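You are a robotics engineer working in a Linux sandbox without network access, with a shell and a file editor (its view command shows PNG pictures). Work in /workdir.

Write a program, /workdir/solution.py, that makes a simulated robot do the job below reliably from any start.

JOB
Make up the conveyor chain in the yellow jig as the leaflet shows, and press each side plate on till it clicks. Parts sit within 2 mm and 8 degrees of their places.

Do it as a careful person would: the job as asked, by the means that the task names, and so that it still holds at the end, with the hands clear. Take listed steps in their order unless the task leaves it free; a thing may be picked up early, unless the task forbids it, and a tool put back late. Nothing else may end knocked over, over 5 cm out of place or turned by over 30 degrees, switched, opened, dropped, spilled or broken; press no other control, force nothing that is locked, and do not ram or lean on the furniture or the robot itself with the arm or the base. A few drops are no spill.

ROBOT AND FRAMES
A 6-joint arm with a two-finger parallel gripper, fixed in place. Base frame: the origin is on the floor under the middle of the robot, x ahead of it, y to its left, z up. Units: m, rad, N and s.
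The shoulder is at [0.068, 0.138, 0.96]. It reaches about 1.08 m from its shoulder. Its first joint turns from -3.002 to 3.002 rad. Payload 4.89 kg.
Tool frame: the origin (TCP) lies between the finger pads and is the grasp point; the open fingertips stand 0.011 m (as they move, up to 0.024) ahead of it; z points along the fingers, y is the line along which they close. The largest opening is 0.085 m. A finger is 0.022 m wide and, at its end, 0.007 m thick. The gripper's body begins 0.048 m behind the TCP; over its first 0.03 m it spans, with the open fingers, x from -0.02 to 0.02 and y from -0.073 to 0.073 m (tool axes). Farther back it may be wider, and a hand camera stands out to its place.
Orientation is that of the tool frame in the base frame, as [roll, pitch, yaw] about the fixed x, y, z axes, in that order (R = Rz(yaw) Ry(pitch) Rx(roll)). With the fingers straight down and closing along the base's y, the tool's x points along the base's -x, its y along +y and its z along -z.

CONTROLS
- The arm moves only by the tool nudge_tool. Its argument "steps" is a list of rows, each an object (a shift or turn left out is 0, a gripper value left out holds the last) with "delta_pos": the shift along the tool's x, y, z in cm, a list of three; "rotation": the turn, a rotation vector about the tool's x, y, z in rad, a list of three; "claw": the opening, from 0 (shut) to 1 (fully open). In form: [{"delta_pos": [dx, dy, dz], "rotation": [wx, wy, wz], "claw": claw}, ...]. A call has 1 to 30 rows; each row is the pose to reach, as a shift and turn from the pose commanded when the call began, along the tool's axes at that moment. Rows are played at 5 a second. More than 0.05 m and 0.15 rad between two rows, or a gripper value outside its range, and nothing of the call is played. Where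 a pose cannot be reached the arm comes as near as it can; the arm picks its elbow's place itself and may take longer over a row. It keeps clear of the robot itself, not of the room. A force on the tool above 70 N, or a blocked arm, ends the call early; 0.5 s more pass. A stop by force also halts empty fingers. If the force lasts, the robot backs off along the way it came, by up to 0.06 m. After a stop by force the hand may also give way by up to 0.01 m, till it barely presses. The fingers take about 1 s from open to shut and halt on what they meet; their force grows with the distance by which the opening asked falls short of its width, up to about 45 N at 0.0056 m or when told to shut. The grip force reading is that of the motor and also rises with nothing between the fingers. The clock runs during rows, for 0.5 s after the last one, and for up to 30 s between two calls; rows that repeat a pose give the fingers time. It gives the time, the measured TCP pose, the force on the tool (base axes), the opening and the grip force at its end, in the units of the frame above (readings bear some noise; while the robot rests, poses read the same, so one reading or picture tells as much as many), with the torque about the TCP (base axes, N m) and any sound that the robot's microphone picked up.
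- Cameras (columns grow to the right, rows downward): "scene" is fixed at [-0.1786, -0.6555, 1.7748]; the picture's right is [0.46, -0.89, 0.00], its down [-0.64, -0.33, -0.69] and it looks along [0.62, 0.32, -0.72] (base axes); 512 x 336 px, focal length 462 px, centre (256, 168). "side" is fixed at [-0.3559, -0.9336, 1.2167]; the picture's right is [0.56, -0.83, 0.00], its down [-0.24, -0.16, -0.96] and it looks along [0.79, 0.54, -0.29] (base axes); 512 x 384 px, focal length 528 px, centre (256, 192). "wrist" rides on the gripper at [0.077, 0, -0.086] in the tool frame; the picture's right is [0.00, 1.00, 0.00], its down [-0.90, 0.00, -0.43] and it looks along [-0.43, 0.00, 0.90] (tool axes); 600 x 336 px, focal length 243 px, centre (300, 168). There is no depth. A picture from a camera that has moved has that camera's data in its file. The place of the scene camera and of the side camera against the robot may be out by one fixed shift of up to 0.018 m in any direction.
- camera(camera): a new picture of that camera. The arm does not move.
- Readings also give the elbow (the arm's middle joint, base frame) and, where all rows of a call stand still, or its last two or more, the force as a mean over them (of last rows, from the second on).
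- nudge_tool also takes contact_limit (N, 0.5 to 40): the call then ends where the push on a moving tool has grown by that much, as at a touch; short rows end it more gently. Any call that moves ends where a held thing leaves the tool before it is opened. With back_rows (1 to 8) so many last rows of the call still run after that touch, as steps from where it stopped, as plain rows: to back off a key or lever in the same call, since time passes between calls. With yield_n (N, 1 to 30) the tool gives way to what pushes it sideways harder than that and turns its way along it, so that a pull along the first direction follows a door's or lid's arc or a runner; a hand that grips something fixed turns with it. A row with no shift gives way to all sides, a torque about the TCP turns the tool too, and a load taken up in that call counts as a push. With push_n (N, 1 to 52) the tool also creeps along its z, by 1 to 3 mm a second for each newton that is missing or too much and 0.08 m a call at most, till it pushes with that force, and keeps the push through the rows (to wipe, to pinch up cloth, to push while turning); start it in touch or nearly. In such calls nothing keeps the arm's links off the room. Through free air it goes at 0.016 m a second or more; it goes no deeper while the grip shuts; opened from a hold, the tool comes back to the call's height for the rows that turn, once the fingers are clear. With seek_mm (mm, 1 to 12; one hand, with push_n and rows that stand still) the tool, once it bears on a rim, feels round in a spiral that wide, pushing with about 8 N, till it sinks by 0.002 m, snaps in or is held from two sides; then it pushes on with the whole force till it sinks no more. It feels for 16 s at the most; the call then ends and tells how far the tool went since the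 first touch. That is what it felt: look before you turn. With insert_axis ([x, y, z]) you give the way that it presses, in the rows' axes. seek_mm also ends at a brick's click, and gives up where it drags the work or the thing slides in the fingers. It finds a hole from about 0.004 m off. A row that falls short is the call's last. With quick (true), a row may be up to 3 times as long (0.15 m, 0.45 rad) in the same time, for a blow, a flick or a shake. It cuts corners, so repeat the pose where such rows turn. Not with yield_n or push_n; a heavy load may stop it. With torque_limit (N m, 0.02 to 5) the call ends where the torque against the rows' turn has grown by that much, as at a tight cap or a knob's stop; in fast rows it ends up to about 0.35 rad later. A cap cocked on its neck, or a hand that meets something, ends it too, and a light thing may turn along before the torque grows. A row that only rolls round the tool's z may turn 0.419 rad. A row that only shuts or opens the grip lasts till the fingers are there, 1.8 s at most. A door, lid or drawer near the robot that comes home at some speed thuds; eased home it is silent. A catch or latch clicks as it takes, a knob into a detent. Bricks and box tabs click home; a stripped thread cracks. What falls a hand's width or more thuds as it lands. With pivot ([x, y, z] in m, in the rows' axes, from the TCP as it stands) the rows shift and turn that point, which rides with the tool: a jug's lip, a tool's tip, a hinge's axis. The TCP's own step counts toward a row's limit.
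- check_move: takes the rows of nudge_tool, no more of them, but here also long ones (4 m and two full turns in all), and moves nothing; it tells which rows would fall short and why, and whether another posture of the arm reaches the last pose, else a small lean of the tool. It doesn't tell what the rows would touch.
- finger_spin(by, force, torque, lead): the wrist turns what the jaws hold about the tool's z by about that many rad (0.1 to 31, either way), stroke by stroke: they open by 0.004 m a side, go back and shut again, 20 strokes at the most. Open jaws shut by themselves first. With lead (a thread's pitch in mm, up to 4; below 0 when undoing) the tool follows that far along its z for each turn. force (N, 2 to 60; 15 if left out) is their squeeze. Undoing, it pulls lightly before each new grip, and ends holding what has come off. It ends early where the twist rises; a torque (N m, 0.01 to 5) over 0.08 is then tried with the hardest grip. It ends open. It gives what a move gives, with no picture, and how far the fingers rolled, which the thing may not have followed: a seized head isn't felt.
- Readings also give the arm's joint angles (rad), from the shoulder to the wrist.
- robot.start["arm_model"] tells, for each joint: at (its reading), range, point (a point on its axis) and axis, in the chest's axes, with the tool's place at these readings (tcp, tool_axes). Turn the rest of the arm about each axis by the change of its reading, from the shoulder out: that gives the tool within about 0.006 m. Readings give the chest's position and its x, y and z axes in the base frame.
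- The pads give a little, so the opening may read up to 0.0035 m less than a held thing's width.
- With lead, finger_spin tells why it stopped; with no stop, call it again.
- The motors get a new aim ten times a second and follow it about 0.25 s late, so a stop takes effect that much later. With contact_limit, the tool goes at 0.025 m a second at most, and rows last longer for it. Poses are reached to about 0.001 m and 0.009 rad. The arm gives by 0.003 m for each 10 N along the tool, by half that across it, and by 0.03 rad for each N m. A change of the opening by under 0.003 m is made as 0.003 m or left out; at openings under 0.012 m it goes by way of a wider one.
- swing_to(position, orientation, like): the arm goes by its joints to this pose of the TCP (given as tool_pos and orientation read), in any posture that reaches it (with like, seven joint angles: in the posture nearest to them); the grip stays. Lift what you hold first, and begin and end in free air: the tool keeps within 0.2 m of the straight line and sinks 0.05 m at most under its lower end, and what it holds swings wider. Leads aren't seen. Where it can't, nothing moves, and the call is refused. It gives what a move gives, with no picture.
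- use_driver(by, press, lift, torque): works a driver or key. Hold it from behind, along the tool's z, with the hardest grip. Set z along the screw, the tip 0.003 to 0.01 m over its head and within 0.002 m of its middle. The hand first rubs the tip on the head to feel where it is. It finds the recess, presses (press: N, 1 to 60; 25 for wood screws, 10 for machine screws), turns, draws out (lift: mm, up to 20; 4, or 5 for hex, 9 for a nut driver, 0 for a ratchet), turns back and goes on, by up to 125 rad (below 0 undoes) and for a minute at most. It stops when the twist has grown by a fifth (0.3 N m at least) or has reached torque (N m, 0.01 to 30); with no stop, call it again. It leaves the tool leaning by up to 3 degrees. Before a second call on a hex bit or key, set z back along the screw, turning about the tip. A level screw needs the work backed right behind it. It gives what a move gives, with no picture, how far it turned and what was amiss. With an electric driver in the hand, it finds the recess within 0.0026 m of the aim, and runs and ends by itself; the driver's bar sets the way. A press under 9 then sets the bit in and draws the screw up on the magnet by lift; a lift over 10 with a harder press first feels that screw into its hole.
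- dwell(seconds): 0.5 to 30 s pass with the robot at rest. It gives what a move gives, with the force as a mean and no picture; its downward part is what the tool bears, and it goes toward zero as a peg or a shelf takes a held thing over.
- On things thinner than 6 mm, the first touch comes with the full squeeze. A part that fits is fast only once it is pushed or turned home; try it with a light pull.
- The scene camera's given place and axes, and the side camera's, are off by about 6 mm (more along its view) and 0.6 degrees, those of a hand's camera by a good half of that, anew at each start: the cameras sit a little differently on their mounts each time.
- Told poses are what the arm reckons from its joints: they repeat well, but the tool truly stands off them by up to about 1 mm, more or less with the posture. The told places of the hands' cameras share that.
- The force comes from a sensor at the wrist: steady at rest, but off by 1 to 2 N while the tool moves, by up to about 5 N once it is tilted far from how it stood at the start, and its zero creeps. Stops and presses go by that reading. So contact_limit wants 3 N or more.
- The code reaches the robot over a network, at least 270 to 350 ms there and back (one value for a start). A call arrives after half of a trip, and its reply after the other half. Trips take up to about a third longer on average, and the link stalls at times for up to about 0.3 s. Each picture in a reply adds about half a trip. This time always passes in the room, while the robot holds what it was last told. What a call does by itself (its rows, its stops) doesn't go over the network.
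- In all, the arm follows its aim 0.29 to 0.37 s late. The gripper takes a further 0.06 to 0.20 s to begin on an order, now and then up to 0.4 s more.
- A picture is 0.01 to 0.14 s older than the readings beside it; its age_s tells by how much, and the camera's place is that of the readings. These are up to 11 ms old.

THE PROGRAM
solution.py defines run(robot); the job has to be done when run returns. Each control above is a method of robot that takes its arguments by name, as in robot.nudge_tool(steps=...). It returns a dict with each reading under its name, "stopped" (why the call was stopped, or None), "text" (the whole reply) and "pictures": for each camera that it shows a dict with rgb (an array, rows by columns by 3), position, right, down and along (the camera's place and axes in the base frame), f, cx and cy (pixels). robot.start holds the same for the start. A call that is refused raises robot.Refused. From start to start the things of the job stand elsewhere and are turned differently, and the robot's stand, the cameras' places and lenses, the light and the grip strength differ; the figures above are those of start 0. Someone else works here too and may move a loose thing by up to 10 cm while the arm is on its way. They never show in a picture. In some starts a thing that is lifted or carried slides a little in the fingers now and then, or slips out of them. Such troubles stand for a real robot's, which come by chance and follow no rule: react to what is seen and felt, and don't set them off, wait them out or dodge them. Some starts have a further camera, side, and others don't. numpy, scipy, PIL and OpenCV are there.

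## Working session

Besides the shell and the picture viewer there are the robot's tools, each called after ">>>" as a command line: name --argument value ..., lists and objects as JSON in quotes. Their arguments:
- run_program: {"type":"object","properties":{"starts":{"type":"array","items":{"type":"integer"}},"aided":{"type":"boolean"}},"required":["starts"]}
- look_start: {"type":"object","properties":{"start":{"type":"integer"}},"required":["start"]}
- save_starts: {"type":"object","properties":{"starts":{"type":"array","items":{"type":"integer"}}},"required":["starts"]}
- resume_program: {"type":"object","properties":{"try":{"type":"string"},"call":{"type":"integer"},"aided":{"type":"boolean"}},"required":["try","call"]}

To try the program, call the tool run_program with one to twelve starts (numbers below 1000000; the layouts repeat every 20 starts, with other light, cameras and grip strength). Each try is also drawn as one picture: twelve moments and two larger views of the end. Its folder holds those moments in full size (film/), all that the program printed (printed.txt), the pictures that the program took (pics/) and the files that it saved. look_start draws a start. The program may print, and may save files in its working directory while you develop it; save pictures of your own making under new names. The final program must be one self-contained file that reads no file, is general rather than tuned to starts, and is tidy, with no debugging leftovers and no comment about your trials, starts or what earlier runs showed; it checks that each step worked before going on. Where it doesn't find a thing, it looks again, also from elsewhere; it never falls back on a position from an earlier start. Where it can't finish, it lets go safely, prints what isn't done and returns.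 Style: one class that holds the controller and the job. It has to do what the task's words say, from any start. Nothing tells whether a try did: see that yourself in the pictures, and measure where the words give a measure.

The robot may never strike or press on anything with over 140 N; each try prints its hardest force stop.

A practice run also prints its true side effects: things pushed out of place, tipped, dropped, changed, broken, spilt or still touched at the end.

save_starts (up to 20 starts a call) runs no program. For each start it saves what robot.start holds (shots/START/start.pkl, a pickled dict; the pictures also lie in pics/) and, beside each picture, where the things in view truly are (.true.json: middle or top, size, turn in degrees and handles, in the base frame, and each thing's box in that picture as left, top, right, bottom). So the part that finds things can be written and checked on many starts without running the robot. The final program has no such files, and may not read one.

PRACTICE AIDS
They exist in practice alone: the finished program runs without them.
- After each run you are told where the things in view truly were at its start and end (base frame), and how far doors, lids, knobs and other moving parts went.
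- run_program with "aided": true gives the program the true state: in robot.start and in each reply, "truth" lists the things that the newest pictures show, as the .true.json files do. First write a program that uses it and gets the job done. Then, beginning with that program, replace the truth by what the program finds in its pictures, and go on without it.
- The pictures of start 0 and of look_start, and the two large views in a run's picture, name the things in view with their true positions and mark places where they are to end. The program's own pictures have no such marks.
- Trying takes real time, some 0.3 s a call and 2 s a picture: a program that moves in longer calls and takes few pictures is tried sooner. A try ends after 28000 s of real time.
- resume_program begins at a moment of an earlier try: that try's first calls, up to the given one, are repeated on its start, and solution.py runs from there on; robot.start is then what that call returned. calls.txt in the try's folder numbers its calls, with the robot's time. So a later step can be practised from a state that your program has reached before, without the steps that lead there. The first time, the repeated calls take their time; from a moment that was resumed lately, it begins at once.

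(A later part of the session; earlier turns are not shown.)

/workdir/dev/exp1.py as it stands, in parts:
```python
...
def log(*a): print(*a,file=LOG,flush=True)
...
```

View /workdir/dev/a.png

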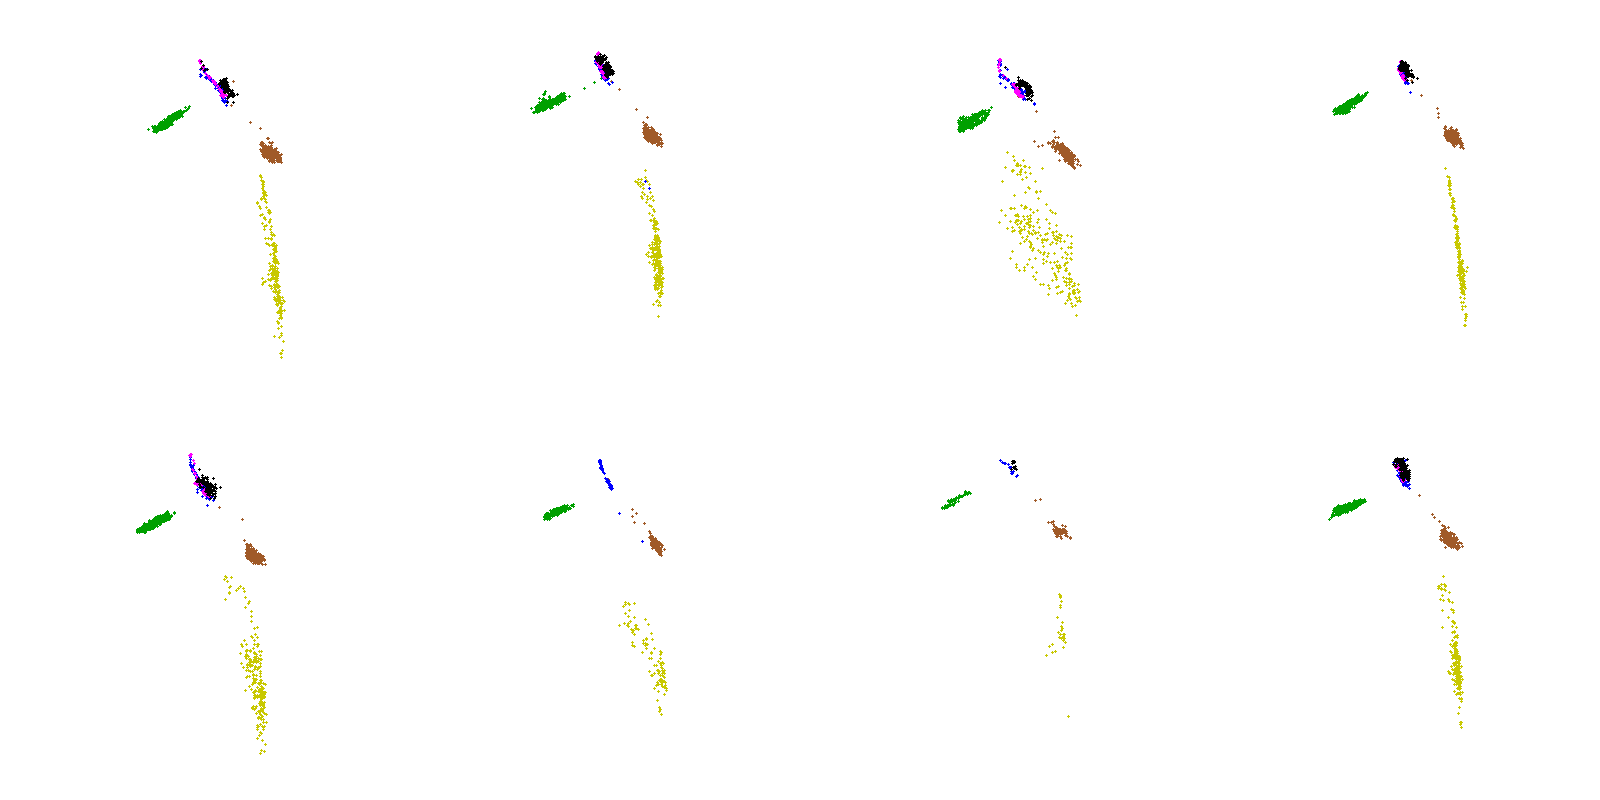

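```bash
cd /workdir && cat dev/core1.py
```

```text
from types import SimpleNamespace

import cv2
import numpy as np
from scipy.ndimage import gaussian_filter1d
from scipy.spatial.transform import Rotation

PIN, ROLLER, PLATE = "pin link", "roller link", "side plate"
PITCH = 38.1
HALF = PITCH / 2
SOLIDS = {
    PIN: [(0, HALF, 9, 0, 3), (-HALF, 0, 2.85, 3, 30), (HALF, 0, 2.85, 3, 30)],
    ROLLER: [(0, HALF, 9, 16.7, 19), (0, HALF, 9, 0, 2.3), (-HALF, 0, 10.8, 3, 16), (HALF, 0, 10.8, 3, 16)],
    PLATE: [(0, HALF, 9, 0, 3)],
}
HOLE_RADIUS = 3.2
POCKET = (57.1, 19.0)
JIG_TOP = (316.3, 66.3)
JIG_HEIGHT = 18.0


def frame(xyz=(0, 0, 0), turn=(0, 0, 0)):
    pose = np.eye(4)
    pose[:3, :3] = Rotation.from_rotvec(turn).as_matrix()
    pose[:3, 3] = xyz
    return pose

def rotvec(pose):
    return Rotation.from_matrix(pose[:3, :3]).as_rotvec()

def carry(pose, points):
    return np.asarray(points) @ pose[:3, :3].T + pose[:3, 3]

inv = np.linalg.inv
norm = np.linalg.norm
FLIP = frame(turn=(np.pi, 0, 0))

def heading(pose):
    return np.arctan2(pose[1, 0], pose[0, 0])

def wrap(angle):
    return (angle + np.pi) % (2 * np.pi) - np.pi

def raised(pose, by):
    return frame((0, 0, by)) @ pose

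def tip_reach(opening):
    return np.sqrt(57.5 ** 2 - (opening / 2 - 5.5) ** 2) - 33.3

def project(view, points):
    q = carry(inv(view.eye), points)
    return q[..., :2] / np.maximum(q[..., 2:], 1.0) * view.f + view.centre

def sample(image, pixels):
    pixels = np.asarray(pixels, np.float32)
    return cv2.remap(image, pixels, None, cv2.INTER_LINEAR, borderMode=cv2.BORDER_REPLICATE)

def rim(cx, half, radius, z):
    n = 36 if radius > 5 else 16
    a = (np.arange(n) + 0.5) * 2 * np.pi / n
    out = np.c_[np.cos(a), np.sin(a), np.zeros(n)]
    x = np.sign(out[:, 0]) * half
    if half:
        out = np.r_[out, np.repeat([[0, 1, 0], [0, -1, 0]], 18, axis=0)]
        x = np.r_[x, np.tile(np.linspace(-half, half, 18), 2)]
    return out * radius + np.outer(x + cx, (1, 0, 0)) + (0, 0, z), np.cross((0, 0, 1), out)

def hidden(kind, points, eye):
    ray = eye - points
    ray /= norm(ray, axis=1, keepdims=True)
    x, y, z = (points[:, None] + ray[:, None] * np.arange(0.7, 50, 1.2)[:, None]).T
    hit = np.zeros(len(points), bool)
    for cx, half, radius, low, high in SOLIDS[kind]:
        hit |= ((np.maximum(abs(x - cx) - half, 0) ** 2 + y * y < (radius - 0.03) ** 2) & (z > low) & (z < high)).any(0)
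    return hit

def outline(kind, eye):
    lines = []
    for cx, half, radius, low, high in SOLIDS[kind]:
        lines.append(rim(cx, half, radius, high))
        if not half:
            bearing = np.arctan2(eye[1], eye[0] - cx)
            spread = np.arccos(min(1, radius / np.hypot(eye[0] - cx, eye[1])))
            z = np.arange(low + 1, high, 2.0)
            for a in (bearing - spread, bearing + spread):
                lines.append((np.outer(z, (0, 0, 1)) + (cx + radius * np.cos(a), radius * np.sin(a), 0), np.tile((0, 0, 1), (len(z), 1))))
    if kind != PIN:
        lines += [rim(x, 0, HOLE_RADIUS, SOLIDS[kind][0][4]) for x in (-HALF, HALF)]
    points, tangents = (np.vstack(part) for part in zip(*lines))
    seen = ~hidden(kind, points, eye)
    return points[seen], tangents[seen]

def jig_outline(eye):
    points, tangents = [], []
    for cx, size in [(-2 * PITCH, POCKET), (0, POCKET), (2 * PITCH, POCKET), (0, JIG_TOP)]:
        for out in np.array([[1, 0, 0], [0, 1, 0], [-1, 0, 0], [0, -1, 0]]):
            along = np.cross((0, 0, 1), out)
            middle = (cx, 0, 0) + out * abs(out[:2] @ size) / 2
            reach = abs(along[:2] @ size) / 2 - 4
            if size is POCKET or (middle - eye) @ out > 0.6 * eye[2]:
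                steps = np.linspace(-reach, reach, 4 + int(reach / 4))
                points += [middle + s * along for s in steps]
                tangents += [along if size is POCKET else -along] * len(steps)
    return np.array(points), np.array(tangents)

def find_edges(view, image, points, tangents, span):
    at = project(view, points)
    t = project(view, points + 0.1 * tangents) - at
    normal = np.c_[-t[:, 1], t[:, 0]] / (norm(t, axis=1, keepdims=True) + 1e-12)
    steps = np.arange(-span - 2, span + 2.01, 0.25)
    profile = sample(image, at[:, None] + normal[:, None] * steps[:, None])
    slope = 4 * gaussian_filter1d(profile, 2.5, axis=1, order=1)[:, 8:-8]
    if slope.ndim == 3:
        slope = norm(slope, axis=2)
    steps = steps[9:-9]
    a, b, c = slope[:, :-2], slope[:, 1:-1], slope[:, 2:]
    merit = np.where((b > a) & (b >= c) & (b > 3), np.sqrt(abs(b)) * np.exp(-0.7 * (steps / span) ** 2), 0)
    pick = np.arange(len(at)), merit.argmax(1)
    shift = steps[pick[1]] + 0.125 * np.clip((a - c)[pick] / ((a - 2 * b + c)[pick] - 1e-9), -2, 2)
    clear = sample(view.clear, at[None])[0] > 0.99
    found = (merit[pick] > 0) & clear
    return at + normal * shift[:, None], normal, np.where(found, b[pick], 0), clear

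def solve(misfit, weight, prior, scale):
    """misfit(x)->residuals ; prior(x)->whitened"""
    x = np.zeros(len(prior(None)))
    r0, p0 = misfit(x), prior(x)
    probes = np.eye(len(x)) * 1e-4
    jac = np.array([misfit(e) - r0 for e in probes]).T / 1e-4
    pull = np.array([prior(e) - p0 for e in probes]).T / 1e-4
    for _ in range(5):
        w = weight / (1 + ((r0 + jac @ x) / scale) ** 2)
        x = -np.linalg.solve(jac.T @ (jac * w[:, None]) + pull.T @ pull, jac.T @ (w * r0) + pull.T @ p0)
    return x, r0 + jac @ x

def fit_part(kind, pose, views, slack, spans=(6, 4, 3, 2, 1.5, 1.5), anchor=None):
    anchor = inv(pose if anchor is None else anchor)
    for span in spans:
        marks = []
        for view in views:
            points, tangents = outline(kind, (inv(pose) @ view.eye)[:3, 3])
            marks.append((view, points) + find_edges(view, view.tone, carry(pose, points), tangents @ pose[:3, :3].T, span))
        def misfit(x):
            moved = pose @ frame(x[:3], x[3:])
            return np.concatenate([((project(v, carry(moved, p)) - e) * n).sum(1) for v, p, e, n, _, _ in marks])
        def prior(x):
            if x is None: return np.zeros(6)
            off = anchor @ pose @ frame(x[:3], x[3:])
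            return np.r_[off[:3, 3], rotvec(off)] / slack
        strength = np.concatenate([m[4] for m in marks]); clear = np.concatenate([m[5] for m in marks])
        weight = np.minimum(strength / 10, 1)
        x, rest = solve(misfit, weight, prior, max(0.4, span / 4))
        pose = pose @ frame(x[:3], x[3:])
    return pose, (weight * np.exp(-rest ** 2)).sum() / max(clear.sum(), 1)


class ChainJob:
    def __init__(self, robot):
        self.robot = robot
        self.state = robot.start
        self.aim = self.tool()
        self.lens_shift = np.eye(4)
        self.mounts = []

    def tool(self):
        return frame(np.multiply(self.state["tool_pos"], 1000), Rotation.from_euler("xyz", self.state["orientation"]).as_rotvec())

    def play(self, poses, opening=None, **options):
        rows = []
        for pose in poses:
            step = inv(self.aim) @ pose
            rows.append({"delta_pos": (step[:3, 3] / 10).tolist(), "rotation": rotvec(step).tolist()})
        if opening is not None:
            rows[0]["claw"] = opening / 85
        self.state = self.robot.nudge_tool(steps=rows, **options)
        self.aim = poses[-1]
        lag = inv(self.aim) @ self.tool()
        arrived = not self.state["stopped"] and norm(lag[:3, 3]) < 3 and norm(rotvec(lag)) < 0.03
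        if not arrived or "push_n" in options:
            self.aim = self.tool()
        return arrived

    def move(self, goal, pace=35.0, opening=None, **options):
        start = self.aim
        mid = np.arctan2(*(start + goal)[1::-1, 3]) + np.pi
        swing = wrap(heading(goal) - mid) - wrap(heading(start) - mid)
        lean = rotvec(inv(frame(turn=(0, 0, swing)) @ start) @ goal)
        shift = (goal - start)[:3, 3]
        count = int(max(norm(shift) / pace, (abs(swing) + norm(lean)) / 0.14)) + 1
        path = []
        for s in np.arange(1, count + 1) / count:
            pose = frame(turn=(0, 0, swing * s)) @ start @ frame(turn=lean * s)
            pose[:3, 3] = start[:3, 3] + shift * s
            path.append(pose)
        return all(self.play(path[i:i + 30], opening, **options) for i in range(0, count, 30))

    def grip(self, opening):
        self.play([self.aim], opening)
        return self.state["opening"] * 1000

    def look(self):
        reply = self.robot.camera(camera="wrist"); self.truth = reply.get('truth')
        shot = reply["pictures"]["wrist"]
        axes = np.array([shot["right"], shot["down"], shot["along"]]).T
        told = frame(np.multiply(shot["position"], 1000), Rotation.from_matrix(axes).as_rotvec())
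        self.mounts.append(inv(self.tool()) @ told)
        mean = np.mean(self.mounts, axis=0)
        rgb = shot["rgb"].astype(np.float32)
        view = SimpleNamespace(told=told, eye=told @ self.lens_shift, tool=told @ inv(frame(mean[:3, 3], rotvec(mean))), f=shot["f"], centre=np.array([shot["cx"], shot["cy"]]) - 0.5,
                               rgb=rgb, tone=np.sqrt(128 * rgb), opening=self.state["opening"] * 1000)
        view.clear = self.clear_of_hand(view)
        return view

    def clear_of_hand(self, view):
        clear = np.zeros(view.rgb.shape[:2], np.float32)
        clear[4:-16, 4:-4] = 1
        half = view.opening / 2
        tip = tip_reach(view.opening)
        for side in (-1, 1):
            for width, near, far, low, high in [(12, -0.3, 9, -40, 1), (12, 3, 20, -45, -13), (20, -4, 45, -62, -36)]:
                corners = [(x, side * (half + y), tip + z) for x in (-width, width) for y in (near, far) for z in (low, high)]
                cv2.fillConvexPoly(clear, cv2.convexHull(project(view, carry(view.tool, corners)).round().astype(np.int32)), 0)
        return clear

    def over_jig(self, x, y, z, turn=0.0, lean=0.0):
        return self.jig @ frame((x, y, z), (0, 0, turn - np.pi / 2)) @ FLIP @ frame(turn=(0, lean, 0))

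    def calibrate(self):
        views = []
        for x, z, turn, lean in [(0, 85, 0, 0.4), (-60, 55, 1.57, 0), (60, 55, 1.57, 0), (76, 55, 0, 0), (0, 65, 0, -0.3), (-76, 55, 0, 0), (-60, 55, -1.57, 0), (60, 55, -1.57, 0)]:
            self.move(self.over_jig(x, 0, z, turn, lean))
            views.append(self.look())
        for span in (14, 10, 6, 4, 3, 2, 2):
            marks = []
            for view in views:
                view.eye = view.told @ self.lens_shift
                points, tangents = jig_outline((inv(self.jig) @ view.eye)[:3, 3])
                marks.append((view, points) + find_edges(view, view.rgb[..., 0] - view.rgb[..., 2], carry(self.jig, points), tangents @ self.jig[:3, :3].T, span))
            def moved(x):
                return self.lens_shift @ frame(x[:3], x[3:6]), self.jig @ frame(x[6:9], (0, 0, x[9]))
            def misfit(x):
                shift, jig = moved(x)
                for view in views: view.eye = view.told @ shift
                return np.concatenate([((project(v, carry(jig, p)) - e) * n).sum(1) for v, p, e, n, _, _ in marks])
            weight = np.concatenate([m[4] > 8 for m in marks])
            x, rest = solve(misfit, weight, lambda x: np.zeros(10) if x is None else x / [5, 5, 5, .01, .01, .01, 20, 20, 20, .1], max(0.3, span / 6))
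            self.lens_shift, self.jig = moved(x)
        return np.median(abs(rest[weight]))
```

```bash
cd /workdir && cat dev/exp1.py && cat dev/lay.py dev/grid.py dev/crop.py dev/f.sh && sed -n 1,40p dev/col.py
```

```text
import pickle
LOG=open('dbg.txt','w'); np.set_printoptions(precision=2,suppress=True,linewidth=200)
def log(*a): print(*a,file=LOG,flush=True)
def six(T): return np.r_[T[:3,3],np.degrees(rotvec(T))]
def run(robot):
    J=ChainJob(robot); T=robot.start['truth']; DATA=[]
    def look(tag):
        v=J.look(); DATA.append(dict(tag=tag,eye=v.eye,tool=v.tool,rgb=v.rgb.astype(np.uint8),opening=v.opening,truth=J.truth,jig=J.jig)); return v
    def extra(): return [l[:150] for l in J.state['text'].split('\n')[10:] if not l.startswith(('stops so','chest','joints','elbow'))],J.state['contact_force'],J.state['opening']
    tp=lambda t:frame(np.r_[t['centre'][:2],t['foot_top_z'][0]]*1000,(0,0,np.radians(t['yaw'])))
    J.jig=raised(tp([t for t in T if t['name']=='chain jig'][0]),18)
    J.move(J.over_jig(0,0,220))
    log('cal',J.calibrate(),six(J.lens_shift),six(J.jig))
    def facing(T):
        return min((T,T@frame(turn=(0,0,np.pi))),key=lambda P:abs(wrap(heading(P)-np.arctan2(P[1,3],P[0,3])-np.pi)))
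    try:
      for kind,xs,zt,ze,w,tipz,rot in((PIN,(-2,0,2),-3,0,44,10,np.pi/2),(ROLLER,(-3,-1,1,3),0,28,18,1.5,0),(PLATE,(-2,0,2),19,28,18,-1.5,0)):
        for k,t in zip(xs,[t for t in T if t['name']==kind]):
            P=tp(t); G=frame((0,0,tipz+tip_reach(w)),(0,0,rot))@FLIP
            J.move(facing(P@frame((0,0,90),(0,0,rot+np.pi/2))@FLIP),opening=85); v1=look('v1')
            t=min((t for t in J.truth if t['name']==kind),key=lambda t:norm(tp(t)[:3,3]-P[:3,3])); P=tp(t)
            J.move(raised(facing(P@G),35)); v2=look('v2')
            Q,q=fit_part(kind,P,[v1,v2],[5,5,5,.2,.2,.2]); log(kind,k,'fit',six(inv(P)@Q),q)
            Q,q=fit_part(kind,P,[v1,v2],[5,5,5,1e-4,1e-4,.2]); log('   flat',six(inv(P)@Q),q)
            g=facing(Q@G); J.move(raised(g,25),opening=w+14); J.move(g,pace=5,contact_limit=5); log('   down',*extra())
            v0=look('pre'); Q0,q=fit_part(kind,Q,[v0],[3,3,3,1e-4,1e-4,.2],(3,2,1.5,1.5)); log('   pre',six(inv(Q)@Q0),q)
            log('   grip',J.grip(0),J.state['gripper_force'],J.state['contact_force']); held=inv(v0.tool)@Q
            J.move(raised(g,60),pace=15); log('   lift',*extra()); v=look('lift'); log('   tlift',[((inv(v.tool@held)@np.r_[np.array(t['centre'])*1000,1])[:3],t['tilt']) for t in J.truth if t['name']==kind and t['centre'][2]>.795])
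            for sl in([3,3,3,.1,.1,.1],[3,3,.01,1e-4,1e-4,.1]):
                H,q=fit_part(kind,v.tool@held,[v],sl,(4,3,2,1.5,1.5)); log('   held',six(inv(v.tool@held)@H),q)
            held=inv(v.tool)@H
            goal=min((J.jig@frame((k*PITCH,0,zt),(0,0,a)) for a in(0,np.pi)),key=lambda D:abs(wrap(heading(D@inv(held))-np.arctan2(D[1,3],D[0,3])-np.pi)))
            J.move(raised(goal,50-zt)@inv(held),pace=25); log('   carry',*extra()); J.move(raised(goal,ze-zt+4)@inv(held),pace=10)
            if J.state['opening']*1000<w-5:
                J.grip(85); J.move(J.over_jig(0,30,200)); look('lost'); log('LOST',[(six(inv(J.jig)@tp(t)),t['tilt'],t['foot_top_z']) for t in J.truth if t['name']==kind]); return
            for i in range(3):
                v=look('hover'); H,q=fit_part(kind,v.tool@held,[v],[3,3,.01,1e-4,1e-4,.1],(3,2,1.5,1.5)); e=six(inv(goal)@H); log('   hover',[((inv(v.tool@held)@np.r_[np.array(t['centre'])*1000,1])[:3],t['tilt']) for t in J.truth if t['name']==kind and norm(tp(t)[:2,3]-goal[:2,3])<30],six(inv(v.tool@held)@H),q,'err',e)
                if norm(e[:2])<.5 or i==2: break
                J.move(frame(-goal[:3,:2]@e[:2])@J.aim)
            z=lambda:(inv(goal)@J.tool()@held)[:3,3]
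            J.move(raised(J.aim,-e[2]-2),pace=3,contact_limit=8); log('   insert',z(),*extra())
            if z()[2]>(3.5 if kind==PLATE else 1.5):
                look('stuck'); J.play([J.aim]*3,push_n=12,seek_mm=2); log('   seek',z(),*extra())
            look('in'); J.grip(w+10); J.move(raised(J.aim,45),pace=10); look('after')
            log('   truth',[(six(inv(J.jig)@tp(t)),t['tilt']) for t in J.truth if t['name']==kind and norm(tp(t)[:2,3]-goal[:2,3])<30])
            if kind==PLATE:
                p=facing(goal@frame((0,0,24+12))@FLIP); J.move(raised(p,10),opening=0); J.grip(0)
                z=lambda:(inv(goal)@J.tool())[2,3]-27
                J.move(raised(p,-12),pace=4,contact_limit=5); log('   touch',z(),*extra())
                for f in(15,30,50):
                    J.play([J.aim]*5,push_n=f); log('   press',f,z(),*extra())
                    if 'heard' in J.state['text']: log(J.state.get('heard'),list(J.state)); break
                J.move(raised(p,30),pace=10); look('pressed')
                log('   truth',[(six(inv(J.jig)@tp(t)),t['tilt']) for t in J.truth if t['name']==kind and norm(tp(t)[:2,3]-goal[:2,3])<30])
            J.move(raised(J.aim,20))
    finally: pickle.dump(DATA,open('data.pkl','wb'))
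import pickle,json,numpy as np
def things(s):
    d=pickle.load(open(f'/workdir/shots/{s}/start.pkl','rb'))
    seen={}
    for c in d['pictures']:
        for t in json.load(open(f'/workdir/shots/{s}/pics/000_{c}.true.json'))['things']:
            seen.setdefault((t['name'],tuple(t['centre'])),[t,[]])[1].append(c[:2])
    return d,[dict(v[0],cams=v[1]) for k,v in sorted(seen.items())]
if __name__=='__main__':
  for s in range(20):
    d,T=things(s)
    j=T[0]; a=np.radians(j['yaw']); R=np.array([[np.cos(a),np.sin(a)],[-np.sin(a),np.cos(a)]])
    print(s,j['name'],j['centre'],j['size'],j['yaw'],j['cams'])
    o=''
    for t in T[1:]:
        p=R@(np.array(t['centre'][:2])-j['centre'][:2])*1000
        o+=f" {t['name'][:2]}({p[0]:.0f},{p[1]:.0f},{t['centre'][2]*1000-740:.0f},{(t['yaw']-j['yaw']+90)%180-90:.0f}{',T%d'%t['tilt'] if t['tilt'] else ''})"
    print(o)
import sys,cv2,numpy as np
# grid.py out cols scale files...
out,cols,sc=sys.argv[1],int(sys.argv[2]),float(sys.argv[3]); ims=[]
for f in sys.argv[4:]:
    im=cv2.imread(f); im=cv2.resize(im,(int(600*sc),int(336*sc)),interpolation=cv2.INTER_CUBIC)
    cv2.putText(im,f.split('/')[-1][:3],(5,20),0,.7,(0,0,255),2); ims.append(im)
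while len(ims)%cols: ims.append(ims[0]*0)
cv2.imwrite(out,np.vstack([np.hstack(ims[i:i+cols]) for i in range(0,len(ims),cols)]))
import sys,cv2,numpy as np
# crop.py out cols scale w h gamma file:x:y ...
out,cols,sc,w,h,g=sys.argv[1],int(sys.argv[2]),int(sys.argv[3]),int(sys.argv[4]),int(sys.argv[5]),float(sys.argv[6]); ims=[]
for a in sys.argv[7:]:
    f,x,y=a.split(':'); x=int(x); y=int(y)
    im=cv2.imread(f); im=cv2.copyMakeBorder(im,0,200,0,200,0)[y:y+h,x:x+w]; im=((im/255.)**g*255).astype(np.uint8)
    im=cv2.resize(im,None,fx=sc,fy=sc,interpolation=cv2.INTER_CUBIC)
    cv2.putText(im,f.split('/')[-1][:3]+f' {x},{y}',(5,20),0,.6,(0,0,255),2); ims.append(im)
while len(ims)%cols: ims.append(ims[0]*0)
cv2.imwrite(out,np.vstack([np.hstack(ims[i:i+cols]) for i in range(0,len(ims),cols)]))
sed 's/  */ /g; s/the force on the tool changed by as much as was asked; the commanded pose now lies on the row.s line, as far along as the tool got/TOUCH/; s/\(\.[0-9][0-9]\)[0-9]\{4,\}/\1/g; s/array//g; s/; the commanded pose is now the measured one//'
import sys,glob,pickle; sys.path.insert(0,'dev')
from core1 import *
np.set_printoptions(precision=2,suppress=True,linewidth=220)
def mk(d):
    rgb=d['rgb'].astype(np.float32); return SimpleNamespace(eye=d['eye'],tool=d['tool'],f=243.3,centre=np.array([299.5,167.5]),rgb=rgb,tone=np.sqrt(128*rgb),opening=d['opening'])
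D=pickle.load(open('runs/008_start30/data.pkl','rb'))
for d in D[-5:-1]: print(d['tag'],d['tool'][:3,3])
plot=np.full((800,1600,3),255,np.uint8)
for n,f in enumerate(sorted(glob.glob('runs/008_*/data.pkl'))):
    D=pickle.load(open(f,'rb')); S={}
    for d in D:
        if d['tag'] not in('v1','v2','after','lost'): continue
        v=mk(d); im=cv2.GaussianBlur(v.rgb,(0,0),1); cl=ChainJob.clear_of_hand(None,v); J=d['jig']
        def add(k,P):
            u=project(v,P)[None]; c=sample(im,u)[0][sample(cl,u)[0]>.99]; S.setdefault(k,[]).extend(c)
        xs=np.linspace(-140,140,30)
        add('yel',carry(J,[(x,y,0) for x in xs for y in(-25,)])); add('bench',carry(J,[(x,y,-18) for x in xs for y in(-55,-70)]))
        for t in d['truth']:
            P=frame(np.r_[t['centre'][:2],t['foot_top_z'][0]]*1000,(0,0,np.radians(t['yaw'])))
            if t['name'] in SOLIDS and norm(P[:2,3]-v.tool[:2,3])<100: add(t['name'][:3],carry(P,[(x,y,SOLIDS[t['name']][0][4]) for x in(-8,0,8) for y in(-5.5,5.5)]))
            if t['name']=='parts board' and P[2,3]>700: add('wood',carry(P,[(x,y,12) for x in(-90,0,90) for y in np.linspace(-120,120,9)]))
    o=f[-11:-9]
    for k,col in(('yel',(0,200,200)),('bench',(0,160,0)),('wood',(40,90,160)),('pin',(255,0,0)),('sid',(255,0,255)),('rol',(0,0,0))):
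        if not len(S.get(k,[])): continue
        c=np.array(S[k])+8; a=np.log(c[:,[0,2]]/c[:,1:2]); o+=f' {k}{np.median(a,0)}{np.percentile(c[:,1]-8,[10,50,90]).astype(int)}'
        for p in a: cv2.circle(plot,(int(n%4*400+200+p[0]*300),int(n//4*400+60-p[1]*250)),1,col,-1)
    print(o)
cv2.imwrite('dev/a.png',plot)
```

View /workdir/start0/pics/000_scene.png

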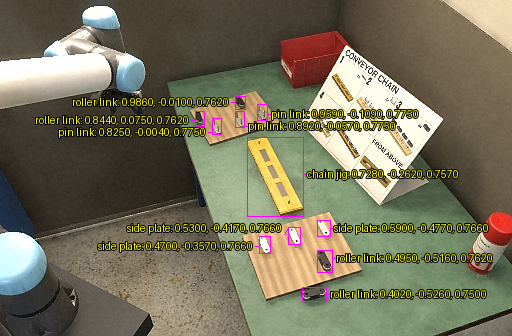

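```bash
cd /workdir && python dev/lay.py | cut -c1-420; python - <<'E'
import pickle
d=pickle.load(open('shots/0/start.pkl','rb'))
print([k for k in d]); print(d['arm_model'])
for s in range(20):
    d=pickle.load(open(f'shots/{s}/start.pkl','rb')); print(s,d['tool_pos'],d['chest position'],list(d['pictures']))
E
```

```text
0 chain jig [0.728, -0.262, 0.757] [0.32, 0.07, 0.034] -135.0 ['sc', 'wr', 'si']
 pi(-251,-114,35,7) pi(-261,-29,35,7) pi(-272,55,35,7) ro(417,-44,10,86) ro(344,15,22,0) ro(-320,-156,22,0) ro(-361,4,22,7) si(250,-115,26,0) si(250,-30,26,0) si(250,54,26,0)
1 chain jig [0.438, 0.339, 0.757] [0.32, 0.07, 0.034] -45.0 ['sc', 'wr', 'si']
 pa(309,-37,12,-1) pi(-277,-109,35,-5) pi(-270,-24,35,-5) pi(-263,61,35,-5) ro(-360,29,22,-5) ro(77,-87,10,2) ro(-54,81,10,43) ro(360,6,22,-1) si(262,-122,26,-1) si(264,-37,26,-1) si(266,48,26,-1)
2 chain jig [0.474, 0.516, 0.757] [0.32, 0.07, 0.034] -45.0 ['sc', 'wr', 'si']
 pa(293,-36,12,-8) pi(-247,-103,35,5) pi(-255,-18,35,5) pi(-263,66,35,5) ro(-353,18,22,5) ro(-89,-144,10,34) ro(349,1,22,-8) ro(421,-16,10,-71) si(237,-114,26,-8) si(249,-30,26,-8) si(261,54,26,-8)
3 chain jig [0.474, 0.587, 0.757] [0.32, 0.07, 0.034] -45.0 ['sc', 'wr', 'si']
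 pa(312,-60,12,1) pi(-250,-110,35,7) pi(-260,-25,35,7) pi(-269,59,35,7) ro(-359,8,22,7) ro(-86,-146,10,86) ro(44,-174,10,-49) ro(361,-13,22,1) si(268,-145,26,1) si(267,-60,26,1) si(265,25,26,1)
4 chain jig [0.509, 0.339, 0.757] [0.32, 0.07, 0.034] -45.0 ['sc', 'wr', 'si']
 pa(-313,-13,10,-3) pi(-271,-100,35,-3) pi(-268,-15,35,-3) pi(-264,70,35,-3) ro(-361,34,22,-3) ro(-84,-95,10,31) ro(342,27,22,3) ro(336,132,16,72,T15) si(255,-109,26,3) si(250,-24,26,3) si(245,62,26,3)
5 chain jig [0.474, 0.445, 0.757] [0.32, 0.07, 0.034] -45.0 ['sc', 'wr', 'si']
 pa(298,-45,12,0) pi(-272,-108,35,-9) pi(-260,-25,35,-9) pi(-246,59,35,-9) ro(-346,35,22,-9) ro(145,-148,10,-12) ro(-64,82,10,42) ro(348,-0,22,0) si(252,-129,26,0) si(252,-45,26,0) si(253,41,26,0)
6 chain jig [0.587, -0.403, 0.757] [0.32, 0.07, 0.034] -135.0 ['sc', 'wr', 'si']
 pa(-303,-19,10,4) pi(-252,-100,35,4) pi(-259,-16,35,4) pi(-266,69,35,4) ro(346,1,22,9) ro(352,76,22,23) ro(-313,-191,10,14) ro(-357,22,22,4) si(273,-143,26,9) si(260,-59,26,9) si(246,25,26,9)
7 chain jig [0.474, 0.446, 0.757] [0.32, 0.07, 0.034] -45.0 ['sc', 'wr', 'si']
 pa(297,-38,12,4) pi(-278,-127,35,-6) pi(-269,-42,35,-6) pi(-260,42,35,-6) ro(-359,13,22,-6) ro(-188,-99,10,-26) ro(160,106,10,-17) ro(344,10,22,4) si(257,-126,26,4) si(252,-41,26,4) si(246,44,26,4)
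8 chain jig [0.403, 0.375, 0.757] [0.32, 0.07, 0.034] -45.0 ['sc', 'wr', 'si']
 pa(313,-46,12,0) pi(-247,-107,35,4) pi(-252,-22,35,4) pi(-258,63,35,4) ro(-246,-151,22,-9) ro(-350,16,22,4) ro(229,106,16,51,T15) ro(363,-1,22,0) si(269,-132,26,0) si(269,-47,26,0) si(268,39,26,0)
9 chain jig [0.438, 0.339, 0.757] [0.32, 0.07, 0.034] -45.0 ['sc', 'wr', 'si']
 ch(-14,324,133,11) pa(-298,-28,10,4) pi(-247,-109,35,4) pi(-253,-24,35,4) pi(-259,61,35,4) ro(-351,14,22,4) ro(-146,119,10,-59) ro(194,-192,10,2) ro(345,16,22,0) si(250,-115,26,0) si(250,-29,26,0) si(250,56,26,0)
10 chain jig [0.403, 0.728, 0.757] [0.32, 0.07, 0.034] -45.0 ['sc', 'wr', 'si']
 pi(-259,-129,35,-7) pi(-248,-45,35,-7) pi(-238,40,35,-7) ro(-337,13,22,-7) ro(-100,-182,10,-53) ro(290,-194,10,51) ro(345,16,22,0) si(250,-115,26,0) si(250,-30,26,0) si(250,56,26,0)
11 chain jig [0.474, 0.516, 0.757] [0.32, 0.07, 0.034] -45.0 ['sc', 'wr', 'si']
 pa(292,-42,12,-1) pi(-268,-105,35,-1) pi(-265,-21,35,-1) pi(-264,64,35,-1) ro(-399,-141,22,-56) ro(-359,27,22,-1) ro(343,2,22,-1) ro(433,-25,10,66) si(246,-126,26,-1) si(247,-41,26,-1) si(249,44,26,-1)
12 chain jig [0.474, 0.375, 0.757] [0.32, 0.07, 0.034] -45.0 ['sc', 'wr', 'si']
 ch(-19,330,133,-8) pa(-317,-26,10,-10) pi(-287,-117,35,-10) pi(-273,-34,35,-10) pi(-259,49,35,-10) ro(-359,26,22,-10) ro(-170,110,10,30) ro(252,105,17,-80,T15) ro(361,11,22,6) si(279,-128,26,6) si(272,-44,26,6) si(263,41,26,6)
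13 chain jig [0.474, 0.516, 0.757] [0.32, 0.07, 0.034] -45.0 ['sc', 'wr', 'si']
 pa(305,-26,12,-3) pi(-260,-87,35,3) pi(-264,-3,35,3) pi(-269,83,35,3) ro(-382,-27,22,0) ro(-361,37,22,3) ro(49,-81,10,27) ro(358,16,22,-3) si(256,-109,26,-3) si(260,-24,26,-3) si(264,61,26,-3)
14 chain jig [0.438, 0.481, 0.757] [0.32, 0.07, 0.034] -45.0 ['sc', 'wr', 'si']
 pa(-310,-24,10,-2) pi(-268,-111,35,-2) pi(-265,-26,35,-2) pi(-262,59,35,-2) ro(-358,23,22,-2) ro(-197,-105,10,76) ro(134,-139,10,-72) ro(345,14,22,4) si(259,-122,26,4) si(253,-37,26,4) si(247,48,26,4)
15 chain jig [0.438, 0.339, 0.757] [0.32, 0.07, 0.034] -45.0 ['sc', 'wr', 'si']
 pa(291,-30,12,2) pi(-290,-119,35,-12) pi(-272,-35,35,-12) pi(-254,47,35,-12) ro(-261,-203,10,-68) ro(-355,28,22,-12) ro(340,16,22,2) ro(223,139,10,-22) si(250,-117,26,2) si(247,-32,26,2) si(244,53,26,2)
16 chain jig [0.587, -0.403, 0.757] [0.32, 0.07, 0.034] -135.0 ['sc', 'wr', 'si']
 pa(311,-52,12,-4) pi(-252,-112,35,4) pi(-257,-27,35,4) pi(-263,58,35,4) ro(364,-11,22,-4) ro(185,-111,10,61) ro(-339,-155,22,-42) ro(-355,11,22,4) si(260,-134,26,-4) si(267,-49,26,-4) si(272,36,26,-4)
17 chain jig [0.474, 0.446, 0.757] [0.32, 0.07, 0.034] -45.0 ['sc', 'wr', 'si']
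 pa(-319,-18,10,-6) pi(-284,-107,35,-6) pi(-274,-23,35,-6) pi(-265,63,35,-6) ro(-438,-64,17,41,T21) ro(-363,33,22,-6) ro(217,-187,10,11) ro(357,15,22,-1) si(261,-114,26,-1) si(262,-28,26,-1) si(262,56,26,-1)
18 chain jig [0.474, 0.446, 0.757] [0.32, 0.07, 0.034] -45.0 ['sc', 'wr', 'si']
 ch(-2,312,133,-9) pa(-301,-18,10,0) pi(-257,-104,35,0) pi(-256,-18,35,0) pi(-255,66,35,0) ro(-395,-130,22,-37) ro(-351,27,22,0) ro(163,88,10,42) ro(347,11,22,3) si(259,-123,26,3) si(255,-38,26,3) si(251,46,26,3)
19 chain jig [0.474, 0.445, 0.757] [0.32, 0.07, 0.034] -45.0 ['sc', 'wr', 'si']
 pa(-296,-30,10,0) pi(-250,-115,35,0) pi(-250,-30,35,0) pi(-250,55,35,0) ro(-431,-43,10,-23) ro(-346,15,22,0) ro(69,83,10,-58) ro(350,26,22,17) si(298,-127,26,17) si(272,-45,26,17) si(247,36,26,17)
['stopped', 'text', 'time_s', 'tool_pos', 'orientation', 'contact_force', 'wrist_torque', 'opening', 'gripper_force', 'joint angles', 'elbow', 'chest position', 'chest axes', 'pictures', 'arm_model']
{'at': [-0.06109, 0.05864, 0.0, 1.93208, 1.98985, 1.57254, -0.05917], 'range': [[-2.96706, 2.96706], [-1.65806, 1.95477], [0.0, 0.0], [0.03491, 2.86234], [-1.15192, 4.76475], [-2.96706, 2.96706], [-3.05433, 3.05433]], 'point': [[0.06, 0.0, 0.0], [0.0684, 0.1377, 0.0], [0.0684, 0.1377, 0.0], [0.0853, 0.0055, 0.4243], [0.4426, -0.0164, 0.2644], [0.4503, 0.1104, 0.2644], [0.55, 0.1041, 0.1643]], 'axis': [[0.0, 0.0, 1.0], [0.061, 0.9981, 0.0], [0.0, 0.0, 0.0], [0.061, 0.9981, 0.0], [-0.061, -0.9981, 0.0], [-0.9981, 0.061, 0.001], [-0.0011, -0.0017, -1.0]], 'slides': [False, False, False, False, False, False, False], 'tcp': [0.5499, 0.1039, 0.0223], 'tool_axes': [[-1.0, 0.0019, 0.0011], [0.0019, 1.0, -0.0017], [-0.0011, -0.0017, -1.0]]}
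0 [0.5499, 0.1039, 0.9824] [0.0, -0.0, 0.9599] ['scene', 'wrist', 'side']
1 [0.5595, 0.0315, 1.0654] [-0.0001, 0.0002, 0.9601] ['scene', 'wrist', 'side']
2 [0.5299, 0.1827, 1.002] [0.0002, -0.0001, 0.96] ['scene', 'wrist', 'side']
3 [0.5509, 0.0494, 1.0388] [-0.0001, 0.0, 0.9602] ['scene', 'wrist', 'side']
4 [0.1478, 0.4658, 1.0403] [0.0, -0.0002, 0.9599] ['scene', 'wrist', 'side']
5 [0.5425, 0.2544, 1.0679] [-0.0001, -0.0002, 0.96] ['scene', 'wrist', 'side']
6 [0.5547, 0.0777, 1.0354] [-0.0001, 0.0001, 0.9601] ['scene', 'wrist', 'side']
7 [0.6122, 0.0234, 1.0822] [-0.0001, 0.0001, 0.9599] ['scene', 'wrist', 'side']
8 [0.5345, 0.168, 1.0031] [0.0001, 0.0001, 0.96] ['scene', 'wrist', 'side']
9 [0.2771, 0.5314, 1.056] [-0.0001, -0.0, 0.9599] ['scene', 'wrist', 'side']
10 [-0.0162, 0.5602, 1.0631] [0.0001, 0.0, 0.96] ['scene', 'wrist', 'side']
11 [0.3912, 0.2436, 0.9977] [-0.0, -0.0001, 0.9601] ['scene', 'wrist', 'side']
12 [0.3708, 0.3771, 0.9923] [0.0, 0.0, 0.9601] ['scene', 'wrist', 'side']
13 [0.5565, 0.0663, 1.0584] [0.0, 0.0001, 0.9601] ['scene', 'wrist', 'side']
14 [0.156, 0.521, 1.0155] [0.0001, -0.0002, 0.96] ['scene', 'wrist', 'side']
15 [0.3982, 0.1957, 1.088] [-0.0001, -0.0, 0.9598] ['scene', 'wrist', 'side']
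16 [0.2791, -0.4367, 1.0628] [-0.0001, 0.0, 0.96] ['scene', 'wrist', 'side']
17 [0.1357, 0.5075, 1.014] [-0.0001, -0.0001, 0.9602] ['scene', 'wrist', 'side']
18 [0.3722, 0.4501, 1.0645] [-0.0, -0.0001, 0.9601] ['scene', 'wrist', 'side']
19 [0.2334, 0.5872, 1.0879] [-0.0001, -0.0001, 0.96] ['scene', 'wrist', 'side']
```

```bash
cd /workdir && ls runs runs/005_start17 runs/005_start17/pics | head -90 | tr '\n' ' '; python - <<'E'
import pickle
L=pickle.load(open('runs/005_start17/log.pkl','rb'))
print(type(L),len(L)); 
x=L[0] if isinstance(L,list) else L
print([ (type(e), e if isinstance(e,str) else (list(e) if isinstance(e,dict) else None)) for e in x] if not isinstance(x,dict) else list(x))
print([l[0] if not isinstance(l,dict) else l.get('tag') for l in L])
E
python dev/grid.py dev/a.png 3 1 $(ls runs/005_start17/pics/*wrist.png | head -9)
```

```text
runs: 002_start1 003_start2 004_start16 004_start17 004_start4 004_start7 005_start14 005_start16 005_start17 005_start4 006_start4 007_start3 008_start20 008_start21 008_start25 008_start27 008_start29 008_start30 008_start34 008_start35  runs/005_start17: calls.txt dbg.txt film film.png log.pkl pics printed.txt solution.py  runs/005_start17/pics: 000_scene.json 000_scene.png 000_side.json 000_side.png 000_wrist.json 000_wrist.png 004_wrist.json 004_wrist.png 006_wrist.json 006_wrist.png 009_wrist.json 009_wrist.png 011_wrist.json 011_wrist.png 014_wrist.json 014_wrist.png 016_wrist.json 016_wrist.png 019_wrist.json 019_wrist.png 021_wrist.json 021_wrist.png 024_wrist.json 024_wrist.png 026_wrist.json 026_wrist.png 029_wrist.json 029_wrist.png 031_wrist.json 031_wrist.png 034_wrist.json 034_wrist.png 036_wrist.json 036_wrist.png 039_wrist.json 039_wrist.png 041_wrist.json 041_wrist.png 044_wrist.json 044_wrist.png 046_wrist.json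 046_wrist.png 120_wrist.json 120_wrist.png 122_wrist.json 122_wrist.png 124_wrist.json 124_wrist.png 127_wrist.json 127_wrist.png 129_wrist.json 129_wrist.png 131_wrist.json 131_wrist.png 134_wrist.json 134_wrist.png 137_wrist.json <class 'list'> 49
['tag', 'reply', 'last', 'cmd']
['survey', 'survey', 'survey', 'jig', 'jig', 'jig', 'jig', 'jig', 'jig', 'jig', 'jig', 'jig', 'jig', 'jig', 'jig', 'jig', 'jig', 'jig', 'claw', 'claw', 'claw', 'claw', 'claw', 'claw', 'claw', 'pin link', 'pin link', 'pin link', 'pin link', 'pin link', 'pin link', 'roller link', 'roller link', 'roller link', 'roller link', 'roller link', 'roller link', 'roller link', 'roller link', 'roller link', 'roller link', 'roller link', 'roller link', 'side plate', 'side plate', 'side plate', 'side plate', 'side plate', 'side plate']
```

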